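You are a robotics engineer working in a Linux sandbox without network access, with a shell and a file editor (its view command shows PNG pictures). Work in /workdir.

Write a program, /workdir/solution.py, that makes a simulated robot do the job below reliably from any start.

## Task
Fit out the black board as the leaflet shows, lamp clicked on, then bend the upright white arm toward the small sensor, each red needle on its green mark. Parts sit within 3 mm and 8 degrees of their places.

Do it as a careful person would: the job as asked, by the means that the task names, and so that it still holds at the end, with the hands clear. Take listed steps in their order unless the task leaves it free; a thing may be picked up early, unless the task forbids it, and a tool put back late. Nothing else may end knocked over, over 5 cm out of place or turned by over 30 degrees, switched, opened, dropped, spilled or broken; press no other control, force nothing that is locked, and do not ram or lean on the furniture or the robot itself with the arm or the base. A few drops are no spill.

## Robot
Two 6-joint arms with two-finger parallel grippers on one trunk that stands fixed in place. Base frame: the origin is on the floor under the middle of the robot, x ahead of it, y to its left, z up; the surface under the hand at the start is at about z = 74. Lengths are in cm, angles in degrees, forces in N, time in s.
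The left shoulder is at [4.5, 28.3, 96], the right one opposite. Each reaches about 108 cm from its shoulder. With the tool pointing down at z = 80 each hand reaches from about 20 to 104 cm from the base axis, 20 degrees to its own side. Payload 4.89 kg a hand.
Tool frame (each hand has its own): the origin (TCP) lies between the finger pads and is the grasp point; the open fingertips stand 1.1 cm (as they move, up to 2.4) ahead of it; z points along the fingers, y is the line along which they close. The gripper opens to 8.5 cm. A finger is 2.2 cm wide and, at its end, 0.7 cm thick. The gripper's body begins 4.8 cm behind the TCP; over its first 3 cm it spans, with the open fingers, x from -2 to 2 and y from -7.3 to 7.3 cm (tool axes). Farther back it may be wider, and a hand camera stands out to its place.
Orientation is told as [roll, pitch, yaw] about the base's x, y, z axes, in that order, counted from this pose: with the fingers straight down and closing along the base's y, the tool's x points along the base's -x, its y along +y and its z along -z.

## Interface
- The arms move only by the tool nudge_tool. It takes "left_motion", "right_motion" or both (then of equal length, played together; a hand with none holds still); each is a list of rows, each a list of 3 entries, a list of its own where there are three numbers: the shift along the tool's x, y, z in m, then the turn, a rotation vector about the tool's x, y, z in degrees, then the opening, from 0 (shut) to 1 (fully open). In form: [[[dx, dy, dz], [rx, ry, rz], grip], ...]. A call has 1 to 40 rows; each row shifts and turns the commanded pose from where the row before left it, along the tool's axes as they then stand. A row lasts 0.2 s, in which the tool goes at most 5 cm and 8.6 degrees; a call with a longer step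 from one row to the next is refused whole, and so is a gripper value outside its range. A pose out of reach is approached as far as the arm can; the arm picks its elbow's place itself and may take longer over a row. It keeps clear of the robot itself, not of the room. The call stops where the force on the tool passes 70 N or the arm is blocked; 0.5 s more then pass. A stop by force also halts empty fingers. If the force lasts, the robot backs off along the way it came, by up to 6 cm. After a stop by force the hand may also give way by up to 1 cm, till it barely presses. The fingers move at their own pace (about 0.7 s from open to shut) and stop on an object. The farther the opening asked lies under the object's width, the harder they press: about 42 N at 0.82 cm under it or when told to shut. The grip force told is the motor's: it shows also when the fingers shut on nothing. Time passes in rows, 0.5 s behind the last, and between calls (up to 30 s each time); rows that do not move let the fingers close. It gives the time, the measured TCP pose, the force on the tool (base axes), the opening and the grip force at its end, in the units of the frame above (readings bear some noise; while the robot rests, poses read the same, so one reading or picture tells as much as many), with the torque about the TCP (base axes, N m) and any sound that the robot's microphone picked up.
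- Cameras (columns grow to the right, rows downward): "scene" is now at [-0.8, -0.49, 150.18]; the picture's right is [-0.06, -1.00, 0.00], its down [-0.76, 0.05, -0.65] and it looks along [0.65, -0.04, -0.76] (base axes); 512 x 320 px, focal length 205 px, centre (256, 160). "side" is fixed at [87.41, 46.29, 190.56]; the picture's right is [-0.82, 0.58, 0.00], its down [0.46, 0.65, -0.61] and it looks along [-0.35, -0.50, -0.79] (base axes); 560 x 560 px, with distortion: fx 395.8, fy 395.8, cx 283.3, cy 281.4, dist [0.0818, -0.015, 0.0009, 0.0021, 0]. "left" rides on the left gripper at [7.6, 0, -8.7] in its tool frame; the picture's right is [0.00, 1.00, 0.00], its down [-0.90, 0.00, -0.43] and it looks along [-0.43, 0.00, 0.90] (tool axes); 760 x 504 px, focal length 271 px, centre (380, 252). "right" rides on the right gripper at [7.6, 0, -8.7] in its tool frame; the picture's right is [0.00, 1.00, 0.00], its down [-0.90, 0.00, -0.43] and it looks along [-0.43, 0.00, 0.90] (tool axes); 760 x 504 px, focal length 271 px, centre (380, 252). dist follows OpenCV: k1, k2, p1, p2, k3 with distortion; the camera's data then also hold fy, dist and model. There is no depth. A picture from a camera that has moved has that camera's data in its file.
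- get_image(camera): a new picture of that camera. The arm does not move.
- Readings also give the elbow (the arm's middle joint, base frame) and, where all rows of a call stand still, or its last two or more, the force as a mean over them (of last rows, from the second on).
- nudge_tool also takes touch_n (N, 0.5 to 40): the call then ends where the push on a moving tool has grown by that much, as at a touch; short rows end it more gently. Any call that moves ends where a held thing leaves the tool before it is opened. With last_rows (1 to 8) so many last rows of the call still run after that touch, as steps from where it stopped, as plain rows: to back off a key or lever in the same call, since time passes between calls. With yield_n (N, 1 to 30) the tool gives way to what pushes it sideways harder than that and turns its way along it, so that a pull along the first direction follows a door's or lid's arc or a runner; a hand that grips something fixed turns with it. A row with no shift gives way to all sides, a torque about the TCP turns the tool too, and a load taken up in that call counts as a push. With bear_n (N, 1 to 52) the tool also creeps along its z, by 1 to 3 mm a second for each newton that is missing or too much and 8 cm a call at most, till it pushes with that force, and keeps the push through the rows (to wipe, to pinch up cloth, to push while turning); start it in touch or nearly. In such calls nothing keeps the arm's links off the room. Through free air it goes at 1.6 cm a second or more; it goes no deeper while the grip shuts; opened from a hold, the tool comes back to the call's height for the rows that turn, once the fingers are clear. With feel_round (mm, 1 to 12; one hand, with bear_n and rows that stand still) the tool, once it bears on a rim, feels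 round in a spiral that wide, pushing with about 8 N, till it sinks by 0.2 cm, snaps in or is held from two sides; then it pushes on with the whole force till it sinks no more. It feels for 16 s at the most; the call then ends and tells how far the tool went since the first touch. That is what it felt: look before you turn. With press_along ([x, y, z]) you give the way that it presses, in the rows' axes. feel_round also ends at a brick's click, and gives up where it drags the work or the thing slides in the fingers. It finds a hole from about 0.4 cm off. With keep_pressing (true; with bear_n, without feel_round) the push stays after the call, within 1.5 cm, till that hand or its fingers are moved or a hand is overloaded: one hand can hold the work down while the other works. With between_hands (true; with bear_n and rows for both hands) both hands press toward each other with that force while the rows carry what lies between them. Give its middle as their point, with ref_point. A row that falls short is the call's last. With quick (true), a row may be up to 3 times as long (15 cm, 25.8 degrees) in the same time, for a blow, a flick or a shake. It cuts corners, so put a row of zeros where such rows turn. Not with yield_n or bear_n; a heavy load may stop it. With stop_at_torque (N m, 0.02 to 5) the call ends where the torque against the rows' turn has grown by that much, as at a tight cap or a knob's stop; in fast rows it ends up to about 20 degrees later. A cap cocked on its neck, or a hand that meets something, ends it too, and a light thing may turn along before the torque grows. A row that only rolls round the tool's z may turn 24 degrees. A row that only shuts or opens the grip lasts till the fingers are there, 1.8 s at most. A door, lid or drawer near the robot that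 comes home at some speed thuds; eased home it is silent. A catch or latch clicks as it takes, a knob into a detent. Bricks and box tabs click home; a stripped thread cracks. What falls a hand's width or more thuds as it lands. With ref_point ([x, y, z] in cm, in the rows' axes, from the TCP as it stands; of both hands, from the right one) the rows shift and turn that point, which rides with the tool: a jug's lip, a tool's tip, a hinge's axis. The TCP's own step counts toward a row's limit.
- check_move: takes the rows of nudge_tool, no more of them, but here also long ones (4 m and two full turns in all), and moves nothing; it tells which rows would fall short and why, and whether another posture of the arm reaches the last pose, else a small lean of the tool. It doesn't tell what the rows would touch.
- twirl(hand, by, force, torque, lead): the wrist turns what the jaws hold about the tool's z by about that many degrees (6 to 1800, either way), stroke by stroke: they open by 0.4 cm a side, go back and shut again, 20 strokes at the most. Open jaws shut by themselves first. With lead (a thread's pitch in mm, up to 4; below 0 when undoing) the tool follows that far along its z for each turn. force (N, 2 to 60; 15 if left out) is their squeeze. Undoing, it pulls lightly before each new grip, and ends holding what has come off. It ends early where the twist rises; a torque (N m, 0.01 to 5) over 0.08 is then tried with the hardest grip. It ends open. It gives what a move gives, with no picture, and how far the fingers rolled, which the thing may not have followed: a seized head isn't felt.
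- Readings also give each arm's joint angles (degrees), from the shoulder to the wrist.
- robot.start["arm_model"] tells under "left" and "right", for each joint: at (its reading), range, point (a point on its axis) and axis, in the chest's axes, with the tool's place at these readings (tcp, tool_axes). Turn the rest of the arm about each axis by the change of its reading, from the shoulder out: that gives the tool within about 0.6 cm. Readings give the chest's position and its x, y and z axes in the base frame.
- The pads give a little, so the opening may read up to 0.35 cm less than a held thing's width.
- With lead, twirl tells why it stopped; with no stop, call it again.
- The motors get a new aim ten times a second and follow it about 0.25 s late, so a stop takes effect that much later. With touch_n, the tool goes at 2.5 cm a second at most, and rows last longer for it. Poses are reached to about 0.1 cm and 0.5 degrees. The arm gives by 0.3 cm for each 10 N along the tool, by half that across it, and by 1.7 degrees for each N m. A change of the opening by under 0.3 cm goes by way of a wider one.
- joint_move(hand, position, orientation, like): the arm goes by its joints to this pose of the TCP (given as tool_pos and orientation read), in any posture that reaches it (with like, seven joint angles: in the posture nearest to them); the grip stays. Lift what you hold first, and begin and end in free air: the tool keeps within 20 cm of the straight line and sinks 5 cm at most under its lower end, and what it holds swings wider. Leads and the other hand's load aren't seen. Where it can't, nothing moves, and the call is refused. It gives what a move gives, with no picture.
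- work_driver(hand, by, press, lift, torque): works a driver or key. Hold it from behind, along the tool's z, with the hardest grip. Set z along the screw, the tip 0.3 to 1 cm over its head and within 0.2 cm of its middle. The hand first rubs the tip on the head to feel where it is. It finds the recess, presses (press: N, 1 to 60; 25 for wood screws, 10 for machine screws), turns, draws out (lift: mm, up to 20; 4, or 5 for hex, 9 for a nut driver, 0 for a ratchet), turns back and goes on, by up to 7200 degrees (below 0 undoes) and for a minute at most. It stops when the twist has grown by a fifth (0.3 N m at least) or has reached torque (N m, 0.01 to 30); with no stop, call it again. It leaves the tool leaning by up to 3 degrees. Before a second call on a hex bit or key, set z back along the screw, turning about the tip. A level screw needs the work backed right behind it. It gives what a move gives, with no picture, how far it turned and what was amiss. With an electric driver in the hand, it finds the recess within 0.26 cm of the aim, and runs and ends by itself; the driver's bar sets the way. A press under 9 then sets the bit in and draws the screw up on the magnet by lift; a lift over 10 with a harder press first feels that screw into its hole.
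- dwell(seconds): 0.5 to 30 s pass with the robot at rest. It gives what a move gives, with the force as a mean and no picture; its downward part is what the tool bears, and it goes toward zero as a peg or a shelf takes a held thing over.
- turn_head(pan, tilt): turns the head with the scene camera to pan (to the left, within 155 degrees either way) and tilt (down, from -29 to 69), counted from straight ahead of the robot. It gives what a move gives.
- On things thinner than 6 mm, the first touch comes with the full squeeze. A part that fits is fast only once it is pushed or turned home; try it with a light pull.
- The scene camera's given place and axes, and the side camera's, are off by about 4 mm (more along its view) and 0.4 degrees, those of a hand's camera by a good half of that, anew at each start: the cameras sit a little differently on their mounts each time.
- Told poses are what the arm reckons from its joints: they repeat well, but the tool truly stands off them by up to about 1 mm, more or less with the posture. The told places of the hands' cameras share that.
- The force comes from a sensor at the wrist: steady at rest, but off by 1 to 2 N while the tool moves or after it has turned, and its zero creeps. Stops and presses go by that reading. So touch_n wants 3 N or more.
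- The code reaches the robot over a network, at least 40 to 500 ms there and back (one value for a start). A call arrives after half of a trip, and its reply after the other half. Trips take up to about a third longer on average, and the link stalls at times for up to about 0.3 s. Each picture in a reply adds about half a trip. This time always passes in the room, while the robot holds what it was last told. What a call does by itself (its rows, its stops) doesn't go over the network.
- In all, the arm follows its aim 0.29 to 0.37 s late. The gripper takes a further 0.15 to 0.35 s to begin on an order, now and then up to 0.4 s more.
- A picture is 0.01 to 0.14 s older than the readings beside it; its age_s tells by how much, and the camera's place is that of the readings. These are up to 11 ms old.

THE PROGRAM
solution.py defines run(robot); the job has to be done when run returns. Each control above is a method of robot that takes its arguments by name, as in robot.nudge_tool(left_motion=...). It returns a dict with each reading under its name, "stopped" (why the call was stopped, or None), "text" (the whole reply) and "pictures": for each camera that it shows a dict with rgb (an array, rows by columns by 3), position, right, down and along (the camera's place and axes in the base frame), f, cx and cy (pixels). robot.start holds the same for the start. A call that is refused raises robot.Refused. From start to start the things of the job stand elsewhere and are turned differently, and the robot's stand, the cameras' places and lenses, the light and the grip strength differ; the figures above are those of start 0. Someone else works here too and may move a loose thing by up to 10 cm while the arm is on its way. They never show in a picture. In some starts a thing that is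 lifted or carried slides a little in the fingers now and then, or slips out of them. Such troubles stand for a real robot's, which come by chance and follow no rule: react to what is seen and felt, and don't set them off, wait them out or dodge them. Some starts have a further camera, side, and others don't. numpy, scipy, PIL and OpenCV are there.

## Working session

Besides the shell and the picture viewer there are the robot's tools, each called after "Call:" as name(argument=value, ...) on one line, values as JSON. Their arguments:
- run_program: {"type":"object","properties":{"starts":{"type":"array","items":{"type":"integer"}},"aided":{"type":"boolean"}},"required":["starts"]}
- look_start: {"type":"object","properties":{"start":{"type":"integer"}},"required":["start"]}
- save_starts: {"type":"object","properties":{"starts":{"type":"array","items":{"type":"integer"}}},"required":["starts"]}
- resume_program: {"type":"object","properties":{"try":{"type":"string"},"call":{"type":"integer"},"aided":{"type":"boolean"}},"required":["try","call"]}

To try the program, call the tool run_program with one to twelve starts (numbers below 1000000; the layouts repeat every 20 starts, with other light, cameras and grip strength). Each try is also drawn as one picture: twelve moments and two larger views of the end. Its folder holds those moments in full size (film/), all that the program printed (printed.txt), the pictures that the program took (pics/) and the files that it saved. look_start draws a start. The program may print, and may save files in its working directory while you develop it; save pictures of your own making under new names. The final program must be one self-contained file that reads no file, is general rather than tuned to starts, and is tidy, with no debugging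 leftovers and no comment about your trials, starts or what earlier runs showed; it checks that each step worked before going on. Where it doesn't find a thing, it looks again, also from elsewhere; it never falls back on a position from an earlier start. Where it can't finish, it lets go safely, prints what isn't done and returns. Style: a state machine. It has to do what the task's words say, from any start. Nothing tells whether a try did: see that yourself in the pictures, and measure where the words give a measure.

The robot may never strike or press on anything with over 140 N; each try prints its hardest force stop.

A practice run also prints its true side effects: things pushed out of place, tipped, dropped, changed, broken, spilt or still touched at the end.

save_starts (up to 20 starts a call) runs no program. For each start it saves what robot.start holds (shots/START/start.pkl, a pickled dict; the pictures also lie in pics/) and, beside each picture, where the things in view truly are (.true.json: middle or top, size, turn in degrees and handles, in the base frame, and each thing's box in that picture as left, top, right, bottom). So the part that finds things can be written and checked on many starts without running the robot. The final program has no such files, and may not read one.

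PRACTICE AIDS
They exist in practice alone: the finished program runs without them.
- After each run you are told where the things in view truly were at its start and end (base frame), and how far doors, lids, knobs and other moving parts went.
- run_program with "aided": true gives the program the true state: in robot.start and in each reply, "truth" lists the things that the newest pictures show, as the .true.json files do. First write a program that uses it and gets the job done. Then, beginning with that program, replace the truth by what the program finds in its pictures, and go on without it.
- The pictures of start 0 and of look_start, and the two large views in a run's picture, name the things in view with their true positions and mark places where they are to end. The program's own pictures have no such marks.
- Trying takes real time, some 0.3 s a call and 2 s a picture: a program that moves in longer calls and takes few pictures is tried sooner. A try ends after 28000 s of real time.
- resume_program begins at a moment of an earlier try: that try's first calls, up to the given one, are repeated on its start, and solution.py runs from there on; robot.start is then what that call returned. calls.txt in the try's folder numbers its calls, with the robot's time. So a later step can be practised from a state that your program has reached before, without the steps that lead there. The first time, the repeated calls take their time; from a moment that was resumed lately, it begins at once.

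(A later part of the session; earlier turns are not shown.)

```bash
cd /workdir/dev && wc -l src/*.py && cat build.sh && cat src/a_model.py && cat src/b_vision.py
```

```text
  203 src/a_model.py
  281 src/b_vision.py
  273 src/c_robot.py
  440 src/d_job.py
   46 src/z_dev.py
 1243 total
#!/bin/bash
cd /workdir/dev; cat src/[a-y]_*.py > core.py
if [ "$1" = final ]; then cp core.py ../solution.py; else cat core.py src/z_dev.py $1 > ../solution.py; fi
python3 -m py_compile ../solution.py
"""Fit out the teaching arm's board, then bend the arm until each needle is on its mark.

The order is the leaflet's: battery, nest, sensor, lamp, turret, shoulder, elbow, wrist.
Lengths are in cm, angles in degrees, forces in N. A pose is a 4 x 4 matrix.
"""
import itertools
from dataclasses import dataclass
from enum import Enum, auto

import cv2
import numpy as np
from scipy.optimize import least_squares
from scipy.spatial.transform import Rotation


class Trouble(Exception):
    """A step did not work."""


# ---------------------------------------------------------------- poses

X, Y, Z = np.eye(3)
DOWN = np.diag([-1.0, 1.0, -1.0, 1.0])      # the tool at zero roll, pitch and yaw
inv, norm = np.linalg.inv, np.linalg.norm


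def motion(step):
    """The pose given by a shift and a rotation vector."""
    pose = np.eye(4)
    pose[:3, :3] = cv2.Rodrigues(np.radians(np.asarray(step[3:], float)))[0]
    pose[:3, 3] = step[:3]
    return pose


def shift(x, y, z):
    return motion([x, y, z, 0, 0, 0])


def turn(axis, angle):
    return motion([0, 0, 0, *(angle * axis)])


def step_between(a, b):
    """Shift and rotation vector from pose a to pose b, in a's axes."""
    change = inv(a) @ b
    return np.r_[change[:3, 3], Rotation.from_matrix(change[:3, :3]).as_rotvec(degrees=True)]


def near(a, b, distance, angle):
    step = step_between(a, b)
    return norm(step[:3]) <= distance and norm(step[3:]) <= angle


def place(pose, points):
    return np.asarray(points, float) @ pose[:3, :3].T + pose[:3, 3]


def moved_to(pose, position):
    return shift(*(position - pose[:3, 3])) @ pose


def raised(pose, height):
    return shift(0, 0, height) @ pose


def backed(tool, distance):
    return tool @ shift(0, 0, -distance)


def heading(vector):
    return np.degrees(np.arctan2(vector[1], vector[0]))


def lean(pose):
    """The angle between a pose's z axis and straight up."""
    return np.degrees(np.arccos(np.clip(pose[2, 2], -1, 1)))


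def line(a, b, distance, angle):
    """Evenly spaced poses after a, up to b, no farther apart than given."""
    step = step_between(a, b)
    count = int(max(norm(step[:3]) / distance, norm(step[3:]) / angle)) + 1
    return [a @ motion(step * (i + 1) / count) for i in range(count)]


def lattice(xs, ys, zs):
    return np.array(list(itertools.product(xs, ys, zs)), float)


def ring(radius, x, z):
    angles = np.linspace(0, 2 * np.pi, 24, endpoint=False)
    return np.c_[x + radius * np.cos(angles), radius * np.sin(angles), np.full(24, z)]


def bevelled_box(size, bevel):
    corners = lattice(*[(-1, 1)] * 3)
    return np.vstack([corners * (np.array(size) / 2 - bevel * (1 - axis)) for axis in (X, Y, Z)])


# ---------------------------------------------------------------- the kit

# The board's frame: origin in the middle of its top, x away from the robot, y to the left.
BOARD_SIZE = np.array([23.0, 35.0, 1.5])
BOARD_HOLES = lattice(np.arange(-4, 5) * 2.5, np.arange(-6.5, 7) * 2.5, [0.03])
TURRET = shift(5.5, -10.5, 4.8)
FITTINGS = (                                # middle and size
    ((-6.8, -7.5, 0.62), (3.9, 6.9, 1.25)),         # battery bay
    ((-6.4, 10.1, 0.55), (0.9, 4.3, 1.1)),          # the nest's pins
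    ((7.5, 13.75, 0.5), (3.0, 3.0, 1.0)),           # lamp socket
    ((7.5, 13.75, 1.5), (1.1, 1.1, 1.0)),           # its stud
    ((5.5, -10.5, 2.5), (8.8, 8.8, 5.0)),           # the teaching arm's pedestal
)
LEAFLET_WIDTH, LEAFLET_SLANT, LEAFLET_LEAN = 42.0, 28.2, 20.0
TABLE_HEIGHT = 74.0


@dataclass(frozen=True, eq=False)
class Part:
    """A loose part. Its frame: origin in the middle, x along its length, z up."""
    name: str
    size: tuple
    seat: np.ndarray        # where it belongs, in the board's frame
    entry: float            # how far it sinks from the rim of its seat
    free_foot: float        # the height of its foot that the fingers have to leave free
    hues: tuple             # its colour: hues from, to
    saturation: float       # and the least saturation
    patches: tuple          # convex patches of it: points, and RGB weights that are high on them
    round: bool = False
    snaps: bool = False


def seat_at(x, y, z):
    return shift(x, y, z) @ turn(Z, 90)


GREEN, AMBER, RED, PALE = (-0.6, 1, -0.4), (0.8, 0.2, -1), (1, -0.6, -0.4), (0.3, 0.3, 0.3)
LAMP_DOME = ((1.43, -0.95), (1.43, 0.9), (1.33, 1.35), (1.08, 1.73), (0.7, 1.98), (0.2, 2.1))

BATTERY = Part("battery", (6.0, 3.0, 3.0), seat_at(-6.8, -7.5, 1.5), 1.25, 1.6, (138, 178), 0.19,
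               ((bevelled_box((5.9, 2.9, 3.0), 0.08), GREEN),))
NEST = Part("nest", (5.6, 3.8, 2.5), seat_at(-6.4, 10.1, 1.25), 1.1, 0.5, (10, 31), 0.48,
            ((bevelled_box((5.6, 3.8, 2.5), 0.06), AMBER),))
SENSOR = Part("sensor", (4.4, 2.4, 2.2), seat_at(-6.4, 10.1, 2.9), 0.7, 1.0, (-30, 9), 0.28,
              ((ring(0.53, -0.8, 1.12), RED), (ring(0.53, 0.8, 1.12), RED),
               (lattice((-1.92, 1.92), (-0.98, 0.98), [1.1]), PALE)))
LAMP = Part("lamp", (3.0, 3.0, 4.2), seat_at(7.5, 13.75, 3.1), 1.0, 0.6, (31, 58), 0.22,
            ((np.vstack([ring(r, 0, z) for r, z in LAMP_DOME]), AMBER),), round=True, snaps=True)
PARTS = (BATTERY, NEST, SENSOR, LAMP)


@dataclass(frozen=True, eq=False)
class Joint:
    """A joint of the teaching arm, with the link that it turns (along z in the link's frame)."""
    name: str
    rise: float             # from the joint before it
    axis: np.ndarray
    dial: np.ndarray        # in the joint's unturned frame: x to the zero, z out of the face
    radius: float           # of the dial's black face
    boxes: tuple            # the link's shape: middle and size
    width: float            # of the link between the fingers
    holds: tuple            # poses of the tool on the link, the best first


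def upright_dial(depth):
    return shift(-depth, 0, 0) @ turn(Y, -90)


def holds_from_front(height):
    return tuple(backed(shift(0, 0, height) @ turn(Y, -pitch) @ DOWN, 0.5) for pitch in (55, 62, 50))


def holds_from_back(height, rolls):
    return tuple(backed(shift(0, 0, height) @ turn(X, roll) @ turn(Z, yaw) @ DOWN, 0.5)
                 for roll in rolls for yaw in (-90, 90))


JOINTS = (
    Joint("turret", 0.0, Z, turn(Z, 180), 4.2,
          (((0, 0, 3.4), (5.6, 5.2, 6.8)),), 3.3, holds_from_front(9.8)),
    Joint("shoulder", 4.2, -X, upright_dial(2.7), 2.35,
          (((0, 0, 5.0), (3.8, 3.3, 10.0)), ((-0.2, 0, 11.5), (4.4, 4.2, 4.2))),
          3.3, holds_from_front(5.6)),
    Joint("elbow", 11.5, -X, upright_dial(2.15), 2.05,
          (((0, 0, 4.5), (2.4, 3.0, 9.0)), ((-0.2, 0, 10.0), (3.1, 3.7, 3.7))),
          2.4, holds_from_back(5.2, (75, 90, 60))),
    Joint("wrist", 10.0, -X, upright_dial(1.5), 1.75,
          (((0, 0, 3.7), (2.6, 2.6, 3.4)), ((0, 0, 6.8), (1.0, 1.0, 2.8))),
          2.35, holds_from_back(4.9, (110, 100, 120))),
)


def link_pose(board, angles, index):
    """The frame of the link that the joint with this index turns."""
    pose = board @ TURRET
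    for joint, angle in zip(JOINTS[:index + 1], angles):
        pose = pose @ shift(0, 0, joint.rise) @ turn(joint.axis, angle)
    return pose


def dial_pose(board, angles, index):
    return link_pose(board, [*angles[:index], 0], index) @ JOINTS[index].dial


# ---------------------------------------------------------------- seeing

class Picture:
    """A picture with its camera's pose; mount corrects the pose that the robot tells."""

    def __init__(self, shot, mount=np.eye(4)):
        self.rgb = np.asarray(shot["rgb"], np.float32)
        self.grey = self.rgb.mean(axis=2)
        self.hsv = cv2.cvtColor(cv2.GaussianBlur(self.rgb, (0, 0), 0.8), cv2.COLOR_RGB2HSV)
        self.focal = shot["f"]
        self.centre = np.array([shot["cx"], shot["cy"]]) - 0.5
        self.told = shift(*shot["position"])
        axes = np.array([shot["right"], shot["down"], shot["along"]]).T
        self.told[:3, :3] = Rotation.from_matrix(axes).as_matrix()
        self.pose = self.told @ mount

    @property
    def eye(self):
        return self.pose[:3, 3]

    def project(self, points):
        seen = (points - self.eye) @ self.pose[:3, :3]
        return seen[..., :2] / np.maximum(seen[..., 2:], 0.1) * self.focal + self.centre

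    def ray(self, pixel):
        ray = self.pose[:3, :3] @ np.r_[(pixel - self.centre) / self.focal, 1]
        return ray / norm(ray)

    def point_at_height(self, pixel, height):
        ray = self.ray(pixel)
        return self.eye + ray * (height - self.eye[2]) / min(ray[2], -0.01)

    def scale(self, point):
        """Pixels to the cm at a point."""
        return self.focal / max((point - self.eye) @ self.pose[:3, 2], 1.0)

    def flat(self, image, plane, reach, scale):
        """The image as it falls on the square round a pose: columns along x, rows along y."""
        ticks = np.arange(-round(reach * scale), round(reach * scale) + 1) / scale
        xs, ys = np.meshgrid(ticks, ticks)
        return sample(image, self.project(place(plane, np.dstack([xs, ys, 0 * xs]))))

    def coloured(self, hues, saturation):
        hue, strength, value = cv2.split(self.hsv)
        return ((hue - hues[0]) % 360 < hues[1] - hues[0]) & (strength > saturation) & (value > 45)


def sample(image, pixels):
    return cv2.remap(image, pixels.astype(np.float32), None, cv2.INTER_CUBIC)


def plane_grid(reach, scale):
    """The x and y of each pixel of Picture.flat."""
    ticks = np.arange(-round(reach * scale), round(reach * scale) + 1) / scale
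    return np.meshgrid(ticks, ticks)


def best_match(image, pattern, scale, method=cv2.TM_CCOEFF_NORMED):
    """How well a pattern fits, and where: x and y from the middle of a flat image."""
    scores = cv2.matchTemplate(image, pattern.astype(np.float32), method)
    row, column = np.add(np.unravel_index(scores[1:-1, 1:-1].argmax(), np.subtract(scores.shape, 2)), 1)

    def summit(before, at, after):
        return np.clip(0.5 * (before - after) / min(before - 2 * at + after, -1e-9), -1, 1)

    spot = np.array([column + summit(*scores[row, column - 1:column + 2]),
                     row + summit(*scores[row - 1:row + 2, column])])
    return scores[row, column], (spot - (len(scores) - 1) / 2) / scale


def search_plane(picture, image, pattern, around, reach, yaws, scale):
    """The score (1 is perfect) and pose of a level pattern of weights in an image of -1 to 1."""
    found = []
    for yaw in yaws:
        plane = around @ turn(Z, yaw)
        flat = picture.flat(image.astype(np.float32), plane, reach + len(pattern) // 2 / scale, scale)
        score, spot = best_match(flat, pattern / np.abs(pattern).sum(), scale, cv2.TM_CCORR)
        found.append((score, plane @ shift(*spot, 0)))
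    return max(found, key=lambda item: item[0])


def find_board(picture, around, reach, yaws, scale):
    """The board's pose, from its dark top on the lighter table, or None."""
    xs, ys = plane_grid(BOARD_SIZE[1] / 2 + 3, scale)
    outside = np.maximum(np.abs(xs) - BOARD_SIZE[0] / 2, np.abs(ys) - BOARD_SIZE[1] / 2)
    pattern = np.sign(-outside) * (np.abs(outside) < 3)
    light = np.percentile(picture.grey, 70)
    darkness = np.clip((0.62 - picture.grey / light) * 8, -1, 1)
    score, pose = search_plane(picture, darkness, pattern, around, reach, yaws, scale)
    return pose if score > 0.5 else None


def find_leaflet(picture, board):
    """The pose of the middle of the leaflet's front foot, where white hides the blue, or None."""
    xs, ys = plane_grid(LEAFLET_WIDTH / 2 + 6, 2)
    beyond = np.abs(ys) - LEAFLET_WIDTH / 2
    pattern = (1.0 * ((beyond < 0) & (xs > 0) & (xs < 4)) - ((beyond < 0) & (xs < 0) & (xs > -4))
               - 2.0 * ((beyond > 0) & (xs > 0) & (xs < 3)))
    light = picture.grey > 0.6 * np.percentile(picture.grey, 70)
    blue = (picture.rgb[..., 2] - picture.rgb[..., 0]) / (picture.grey + 1)
    table = np.percentile(picture.flat(blue, board, 25, 1), 70)
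    white = np.where(light, np.clip((0.45 - blue / table) * 4, -1, 1), -0.3)
    around = board @ shift(22, 12, -BOARD_SIZE[2])
    score, pose = search_plane(picture, white, pattern, around, 32, range(-30, 31, 2), 2)
    return pose if score > 0.4 else None


def find_holes(picture, board, reach):
    """The board's holes that show: their points on the board and their pixels."""
    radii = np.hypot(*plane_grid(0.6, 20))
    pattern = cv2.GaussianBlur(1.0 * (radii < 0.31) - 2.0 * (radii < 0.25), (0, 0), 1.2)
    points, pixels = [], []
    for hole in BOARD_HOLES:
        flat = picture.flat(picture.grey, board @ shift(*hole), 0.6 + reach, 20)
        score, spot = best_match(flat, pattern, 20)
        if score > 0.6 and flat.min() > 0:
            points.append(hole)
            pixels.append(picture.project(place(board, hole + [*spot, 0])))
    return np.reshape(points, (-1, 3)), np.reshape(pixels, (-1, 2))


def board_in(picture, board, reach=0.4):
    """The board's exact pose as this one picture shows it."""
    points, pixels = find_holes(picture, board, reach)

    def misses(step):
        return picture.project(place(board @ motion(step), points)) - pixels

    step = least_squares(lambda step: np.r_[misses(step).ravel(), 0.5 * step], np.zeros(6),
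                         loss="soft_l1", f_scale=0.2).x
    if np.sum(norm(misses(step), axis=1) < 0.7) < 12:
        raise Trouble("the board's holes do not show")
    return board @ motion(step)


def calibrate_camera(pictures, board):
    """The correction of a hand camera's mount, and the board's pose, from the board's holes."""
    holes = [find_holes(picture, board_in(picture, board, 1.0), 0.2) for picture in pictures]

    def unpack(values):
        return motion(values[:6]), board @ motion([*values[6:9], 0, 0, values[9]])

    def misses(values):
        mount, pose = unpack(values)
        rows = [values[:6]]
        for picture, (points, pixels) in zip(pictures, holes):
            picture.pose = picture.told @ mount
            rows.append((picture.project(place(pose, points)) - pixels).ravel())
        return np.concatenate(rows)

    values = least_squares(misses, np.zeros(10), loss="soft_l1", f_scale=0.5).x
    if np.median(np.abs(misses(values))) > 0.8:
        raise Trouble("the views of the board do not agree")
    return unpack(values)


def outline_edges(picture, part, pose, reach):
    """Points on a part's outlines, the outward normals, the edges seen there and their contrast."""
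    found = []
    offsets = np.arange(-reach - 1, reach + 1.1, 0.25)
    for points, weights in part.patches:
        corners = picture.project(place(pose, points))
        order = cv2.convexHull(corners.astype(np.float32), returnPoints=False).ravel()
        order = np.r_[order, order[0]]
        sides = np.diff(corners[order], axis=0)
        run = np.r_[0, np.cumsum(norm(sides, axis=1) + 1e-9)]
        stops = (np.arange(80) + 0.5) / 80 * run[-1]
        spots = np.column_stack([np.interp(stops, run, column) for column in points[order].T])
        normals = (sides / np.diff(run)[:, None])[np.searchsorted(run, stops) - 1, ::-1] * [1, -1]
        pixels = picture.project(place(pose, spots))
        profile = sample(picture.rgb, pixels[:, None] + offsets[:, None] * normals[:, None]) @ weights
        drop = cv2.GaussianBlur(profile[:, :-8] - profile[:, 8:], (9, 1), 2)
        edges = pixels + offsets[4 + drop.argmax(axis=1), None] * normals
        found.append((spots, normals, edges, drop.max(axis=1)))
    return [np.concatenate(column) for column in zip(*found)]


RESTING = np.array([2, 2, 1e-3, 1e-3, 1e-3, 20])        # play of a part along and about its axes
GRIPPED = np.array([1, 0.2, 1, 0.3, 15, 1])


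def fit_part(pictures, part, pose, play, reaches=(0.5, 0.3, 0.15, 0.12)):
    """Draw a part's outlines onto the edges in the pictures: its pose, and the share that fits."""
    step = np.zeros(6)
    if part.round:
        play = play * [1, 1, 1, 1, 1, 1e-4]
    for reach in reaches:
        scales = [picture.scale(pose[:3, 3]) for picture in pictures]
        seen = [outline_edges(picture, part, pose @ motion(step), max(reach * scale, 2))
                for picture, scale in zip(pictures, scales)]
        clear = np.concatenate([contrast > 5 for *_, contrast in seen])

        def misses(step):
            return np.concatenate([
                np.sum((picture.project(place(pose @ motion(step), spots)) - edges) * normals, axis=1)
                / (0.5 + 0.04 * scale)
                for picture, scale, (spots, normals, edges, _) in zip(pictures, scales, seen)])

        for _ in range(4):
            miss = misses(step)
            slopes = np.column_stack([(misses(step + 0.01 * unit) - miss) / 0.01 for unit in np.eye(6)])
            weighted = slopes.T * clear / (1 + (miss / (6 * reach)) ** 2)
            step -= np.linalg.solve(weighted @ slopes + np.diag(play ** -2.0),
                                    weighted @ miss + step / play ** 2)
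    return pose @ motion(step), np.mean(clear & (np.abs(misses(step)) < 1.2))


COMPASS = ring(1, 0, 0)[:, :2]


def extents(pixels):
    """The middle of a set of pixels, and how far it reaches from there in each direction."""
    reach = (pixels @ COMPASS.T).max(axis=-2)
    middle = 2 * reach @ COMPASS / len(COMPASS)
    return middle, reach - middle @ COMPASS.T


def coloured_points(part):
    return np.vstack([points for points, weights in part.patches if weights != PALE])


def blobs(picture, part):
    """The extents of each region, or group of spots, that has a part's colour."""
    mask = picture.coloured(part.hues, part.saturation).astype(np.uint8)
    mask = cv2.morphologyEx(mask, cv2.MORPH_OPEN, np.ones((3, 3)))
    spots = sum(weights != PALE for _, weights in part.patches)
    if spots == 1:
        mask = cv2.morphologyEx(mask, cv2.MORPH_CLOSE, np.ones((5, 5)))
    outlines = cv2.findContours(mask, cv2.RETR_EXTERNAL, cv2.CHAIN_APPROX_SIMPLE)[0]
    outlines = sorted(outlines, key=cv2.contourArea)[-12:]
    return [extents(np.vstack(group)[:, 0]) for group in itertools.combinations(outlines, spots)]


def floor_under(board, point):
    """The height of the board or the table, whichever is under a point."""
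    on_board = np.all(np.abs(place(inv(board), point)[:2]) < BOARD_SIZE[:2] / 2)
    return board[2, 3] - (0 if on_board else BOARD_SIZE[2])


def find_upright(picture, part, board):
    """The pose of a part that stands upright on the table or on the board, or None."""
    points = coloured_points(part)
    middle = (points.min(axis=0) + points.max(axis=0)) / 2
    found = []
    for pixel, reach in blobs(picture, part):
        for floor in (board[2, 3], board[2, 3] - BOARD_SIZE[2]):
            centre = picture.point_at_height(pixel, floor + part.size[2] / 2 + middle[2]) - middle
            if floor_under(board, centre) != floor or picture.scale(centre) < 4.5:
                continue
            poses = [shift(*centre) @ turn(Z, yaw) for yaw in range(0, 180, 6)]
            misfit = [np.abs(extents(picture.project(place(pose, points)))[1] - reach).mean()
                      for pose in poses]
            if min(misfit) < 0.25 * reach.mean():
                found.append(fit_part([picture], part, poses[np.argmin(misfit)], RESTING))
    pose, share = max(found, key=lambda item: item[1], default=(None, 0))
    return pose if share > 0.75 else None


def centre_dial(picture, dial, radius):
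    """A dial's pose, moved in its plane onto the black face in the picture."""
    radii = np.hypot(*plane_grid(radius + 0.15, 20))
    flat = picture.flat(picture.rgb.min(axis=2), dial, radius + 2, 20)
    score, spot = best_match(flat, np.clip((radii - radius) * 10, -1, 1), 20)
    if score < 0.45:
        raise Trouble("a dial does not show")
    return dial @ shift(*spot, 0)


def pointer_angle(picture, dial, radius, weights):
    """The angle of the red needle or of the green mark: the middle between its two sides."""
    angles = np.arange(-60, 150, 0.25)
    rays = np.c_[np.cos(np.radians(angles)), np.sin(np.radians(angles)), 0 * angles]
    points = np.linspace(0.72, 0.92, 8)[:, None, None] * radius * rays
    colour = (sample(picture.rgb, picture.project(place(dial, points))) @ weights).mean(axis=0)
    colour -= np.median(colour)
    if colour.max() < 8:
        raise Trouble("a needle or its mark does not show")
    strong = angles[(colour > 0.4 * colour.max()) & (np.abs(angles - angles[colour.argmax()]) < 18)]
    return (strong[0] + strong[-1]) / 2
```

```bash
cd /workdir/dev && cat src/c_robot.py
```

```text
# ---------------------------------------------------------------- the room and the robot

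FULL_OPEN = 8.5
CAMERA = shift(7.6, 0, -8.7) @ turn(Y, -25.6) @ turn(Z, 90)     # in the tool's frame
TRAVEL_MARGIN = 0.6


def fingertip(opening):
    """How far the fingertips, which swing on links, stand ahead of the TCP."""
    return np.sqrt(5.7 ** 2 - (opening / 2 - 0.55) ** 2) - 3.23


def hand_balls(opening):
    """Balls (x, y, z, radius, margin included) round the hand, in the tool's frame."""
    tip = fingertip(opening)
    balls = [(0, 0, -6.8, 2.3), (0, 0, -11, 5), (0, 0, -15, 5.5), (0, 0, -19, 5.5),
             (8.2, 0, -10, 3.2), (5, 0, -11.5, 2.5)]
    for side in (-1, 1):
        for back, radius in ((0.35, 0.35), (1.2, 0.5), (2.2, 0.65), (3.4, 0.9)):
            balls += [(edge * (1.1 - radius), side * (opening / 2 + radius), tip - back, radius + 0.2)
                      for edge in (-1, 0, 1)]
        balls += [(0, side * (opening / 2 + 1.4), tip - 5.2, 1.9),
                  (0, side * 2.7, -6.8, 2.4), (0, side * 5.2, -6, 2.7), (0, side * 3.5, -10, 3.5)]
    return np.array(balls)


def part_balls(part, pose):
    """Balls at the corners, edges and faces of a part."""
    points = lattice(*[(-1, 0, 1)] * 3) * (np.array(part.size) / 2 - 0.5)
    return np.c_[place(pose, points), np.full(len(points), 0.6)]


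class Room:
    """What is known of the things on the table."""

    def __init__(self):
        self.board = None
        self.leaflet = None                 # in the board's frame
        self.parts = {}
        self.angles = [0.0] * len(JOINTS)

    def boxes(self, without=None, angles=None):
        """Poses and sizes of the boxes round everything but the given part."""
        boxes = [(self.board @ shift(0, 0, -BOARD_SIZE[2] - 10), (200, 300, 20)),
                 (self.board @ shift(0, 0, -BOARD_SIZE[2] / 2), BOARD_SIZE)]
        boxes += [(self.board @ shift(*middle), size) for middle, size in FITTINGS]
        boxes += [(pose, part.size) for part, pose in self.parts.items() if part is not without]
        for index, joint in enumerate(JOINTS):
            link = link_pose(self.board, angles or self.angles, index)
            boxes += [(link @ shift(*middle), size) for middle, size in joint.boxes]
        if self.leaflet is not None:
            ridge = self.board @ self.leaflet @ turn(Y, LEAFLET_LEAN) @ shift(0, 0, LEAFLET_SLANT)
            boxes += [(ridge @ turn(Y, fold) @ shift(0, 0, -LEAFLET_SLANT / 2),
                       (1.5, LEAFLET_WIDTH + 3, LEAFLET_SLANT + 1)) for fold in (0, -2 * LEAFLET_LEAN)]
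        return tuple(np.array(column, float) for column in zip(*boxes))


def gaps(centres, radii, boxes):
    """The distance from each ball to the nearest box."""
    poses, sizes = boxes
    local = (centres.reshape(1, -1, 3) - poses[:, None, :3, 3]) @ poses[:, :3, :3]
    beyond = np.abs(local) - sizes[:, None] / 2
    distance = norm(np.maximum(beyond, 0), axis=2) + np.minimum(beyond.max(axis=2), 0)
    return distance.min(axis=0).reshape(centres.shape[:-1]) - radii


class Skeleton:
    """The shape of one of the robot's arms, elbow up, for any pose of its tool."""

    def __init__(self, model, chest):
        base, shoulder, _, elbow, wrist, knuckle, flange = np.array(model["point"])
        across = np.array(model["axis"][1])
        self.base = base + chest
        self.offsets = [(point - base) @ across for point in (shoulder, elbow, knuckle)]
        self.upper = norm(np.cross(elbow - shoulder, across))
        self.fore = norm(wrist - elbow)
        self.neck = abs((flange - knuckle) @ model["axis"][5])
        self.hand = (model["tcp"] - knuckle) @ model["tool_axes"][2]

    def balls(self, tools):
        """For each pose: centres of balls round the arm, their radii, and whether it is in reach."""
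        pointing = tools[:, :3, 2]
        head = tools[:, :3, 3] - self.hand * pointing - self.base
        swing = (np.arctan2(head[:, 1], head[:, 0])
                 - np.arcsin(self.offsets[2] / np.maximum(norm(head[:, :2], axis=1), 15)))
        out = np.c_[np.cos(swing), np.sin(swing), 0 * swing]
        across = np.cross(Z, out)
        neck = np.cross(pointing, across)
        square = norm(neck, axis=1)
        neck /= square[:, None] + 1e-9
        knuckle = head - self.neck * neck
        ahead, up = np.sum(knuckle * out, axis=1), knuckle[:, 2]
        span = np.hypot(ahead, up)
        slope = np.arctan2(up, ahead) + np.arccos(np.clip(
            (span ** 2 + self.upper ** 2 - self.fore ** 2) / (2 * span * self.upper), -1, 1))
        elbow = self.upper * (np.cos(slope)[:, None] * out + np.sin(slope)[:, None] * Z)
        upper_side, fore_side, hand_side = (offset * across for offset in self.offsets)
        wrist = knuckle - hand_side + fore_side
        links = ((upper_side, elbow + upper_side, 4, 8.0), (elbow + fore_side, wrist, 8, 6.5),
                 (1.15 * wrist - 0.15 * knuckle, knuckle, 4, 7.0), (knuckle - neck, head, 3, 7.0))
        centres = np.concatenate([np.linspace(a, b, count, axis=1) for a, b, count, _ in links], axis=1)
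        radii = np.concatenate([[radius] * count for *_, count, radius in links])
        unwound = np.sum(-neck * tools[:, :3, 0], axis=1) > np.cos(np.radians(168))
        in_reach = (unwound & (square > 0.4) & (ahead > 15) & (span > 24)
                    & (span < self.upper + self.fore - 1.0))
        return centres + self.base, radii, in_reach


class Link:
    """The connection to the robot, with its newest readings."""

    def __init__(self, robot):
        self.robot = robot
        self.readings = dict(robot.start)
        self.heard = ""

    def call(self, control, **arguments):
        try:
            reply = getattr(self.robot, control)(**arguments)
        except self.robot.Refused as refusal:
            raise Trouble(f"{control} was refused: {refusal}") from refusal
        self.readings.update(reply)
        self.heard += str(reply.get("heard") or "")
        return reply

    def picture(self, camera, mount=np.eye(4)):
        return Picture(self.call("get_image", camera=camera)["pictures"][camera], mount)


class Hand:
    """One of the robot's arms with its gripper and camera."""

    def __init__(self, link, room, side):
        self.link, self.room, self.side = link, room, side
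        self.skeleton = Skeleton(link.readings["arm_model"][side], link.readings["chest position"])
        self.outward = np.sign(self.skeleton.base[1])
        self.rest = shift(*self.skeleton.base) @ shift(44, 16 * self.outward, 8) @ DOWN
        self.opening = min(self.width, FULL_OPEN)
        self.mount = np.eye(4)
        self.board = None                   # as this arm's joints and camera reckon it
        self.part = None                    # the part in the fingers
        self.held = None                    # and its pose in the tool's frame

    @property
    def pose(self):
        pose = shift(*self.link.readings[f"{self.side}_tool_pos"])
        angles = self.link.readings[f"{self.side}_orientation"]
        pose[:3, :3] = Rotation.from_euler("xyz", angles, degrees=True).as_matrix()
        return pose @ DOWN

    @property
    def width(self):
        return self.link.readings[f"{self.side}_width"]

    @property
    def force(self):
        return np.array(self.link.readings[f"{self.side}_force"])

    def picture(self):
        return self.link.picture(self.side, self.mount)

    def play(self, steps, **options):
        """Run steps of the tool; tells why they were stopped, or None."""
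        rows = [[(step[:3] / 100).tolist(), step[3:].tolist(), self.opening / FULL_OPEN] for step in steps]
        for first in range(0, len(rows), 40):
            reply = self.link.call("nudge_tool", **{f"{self.side}_motion": rows[first:first + 40]}, **options)
            if reply["stopped"]:
                return reply["stopped"]
        return None

    def stand(self, rows, **options):
        return self.play(np.zeros((rows, 6)), **options)

    def grip(self, opening):
        self.opening = min(opening, FULL_OPEN)
        self.stand(1)

    def feel_along(self, way, pace=3.5, **options):
        """Go straight from pose to pose and settle; tells why it was stopped, or None."""
        poses = [self.pose]
        for goal in way:
            poses += line(poses[-1], goal, pace, 8)
        return self.play([*map(step_between, poses, poses[1:]), np.zeros(6)], **options)

    def follow(self, way, pace=3.5, **options):
        stopped = self.feel_along(way, pace, **options)
        if stopped or not near(self.pose, way[-1], 1.0, 5):
            raise Trouble(f"the {self.side} hand fell short: {stopped or 'out of reach'}")

    def home_in(self, goal, within):
        """Correct the pose until the spot between the fingertips is this near to its goal."""
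        tips = shift(0, 0, 3)
        for _ in range(5):
            if near(self.pose @ tips, goal @ tips, within, 0.3 + 5 * within):
                break
            self.follow([goal], 1.0)

    def gaps(self, tools, balls, boxes):
        """The gap of each ball of hand and arm (columns) at each pose of the tool (rows)."""
        tools = np.array(tools)
        centres, radii, in_reach = self.skeleton.balls(tools)
        own = balls[:, :3] @ tools[:, :3, :3].transpose(0, 2, 1) + tools[:, None, :3, 3]
        found = gaps(np.hstack([own, centres]), np.r_[balls[:, 3], radii], boxes)
        return np.where(in_reach[:, None], found, -np.inf)

    def fits(self, tools, opening, boxes, margin=0.0):
        return self.gaps(tools, hand_balls(opening), boxes).min() >= margin

    def route(self, goal):
        """Poses that lead to the goal clear of all that is known, or None."""
        start, boxes = self.pose, self.room.boxes(without=self.part)
        balls = hand_balls(self.width)
        if self.part:
            balls = np.vstack([balls, part_balls(self.part, self.held)])
        ends = np.minimum(self.gaps([start, goal], balls, boxes) - 0.1, TRAVEL_MARGIN)
        if ends[1].min() < -0.3:
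            return None

        def free(a, b):
            poses = np.array(line(a, b, 1.0, 5))
            away = [norm(poses[:, :3, 3] - end[:3, 3], axis=1)[:, None] for end in (start, goal)]
            needed = np.minimum(ends[0] + 0.1 * away[0], ends[1] + 0.1 * away[1])
            return np.all(self.gaps(poses, balls, boxes) >= np.minimum(needed, 2 * TRAVEL_MARGIN))

        for stops in self.detours(start, goal):
            way = [start, *stops, goal]
            if (not stops or np.all(self.gaps(stops, balls, boxes) >= ends.min(axis=0))) and all(map(free, way, way[1:])):
                return way[1:]
        return None

    def detours(self, start, goal):
        """Lists of poses to pass through, from none to ever wider ways round."""
        yield []
        ahead = turn(Z, heading(goal[:3, 3] - self.skeleton.base)) @ DOWN
        for rise in (0, 2, 4, 8):
            top = max(start[2, 3], goal[2, 3]) + rise
            first, last = raised(start, top - start[2, 3]), raised(goal, top - goal[2, 3])
            yield [first, last]
            yield [first, moved_to(ahead, (first[:3, 3] + last[:3, 3]) / 2), last]
        chance = np.random.default_rng(0)
        for spread in np.linspace(4, 25, 500):
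            stops = []
            for share in np.sort(chance.random(chance.integers(1, 4))):
                spot = start[:3, 3] + share * (goal[:3, 3] - start[:3, 3])
                spot += spread * chance.uniform([-1.2, -1, -0.1], [0.6, 1, 1])
                stops.append(moved_to((start, ahead, goal)[int(2 * share + chance.random())], spot))
            yield [backed(start, spread / 2 * chance.random()), *stops,
                   backed(goal, spread / 2 * chance.random())]

    def travel(self, goal):
        way = self.route(goal)
        if way is None:
            raise Trouble(f"the {self.side} hand has no free way")
        self.follow(way, 2.5 if self.part else 3.5)


def in_view(tool, points):
    """Whether a hand camera shows these points clear of its own fingers."""
    seen = place(inv(tool @ CAMERA), points)
    return np.all((np.abs(seen[:, 0]) < 1.2 * seen[:, 2])
                  & (seen[:, 1] < 0.12 * seen[:, 2]) & (seen[:, 1] > -0.85 * seen[:, 2]))


def vantages(points, yaws, slopes, distances):
    """Poses of the tool from which its camera looks down at the points by these slopes."""
    middle = shift(*np.mean(points, axis=0))
    for yaw, distance, slope, aside in itertools.product(yaws, distances, slopes, (5, 15, 25)):
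        sight = middle @ turn(Z, yaw) @ turn(Y, slope - 90) @ DOWN
        tool = backed(sight, distance) @ turn(Y, -aside) @ turn(Z, 90) @ inv(CAMERA)
        if in_view(tool, points):
            yield tool
```

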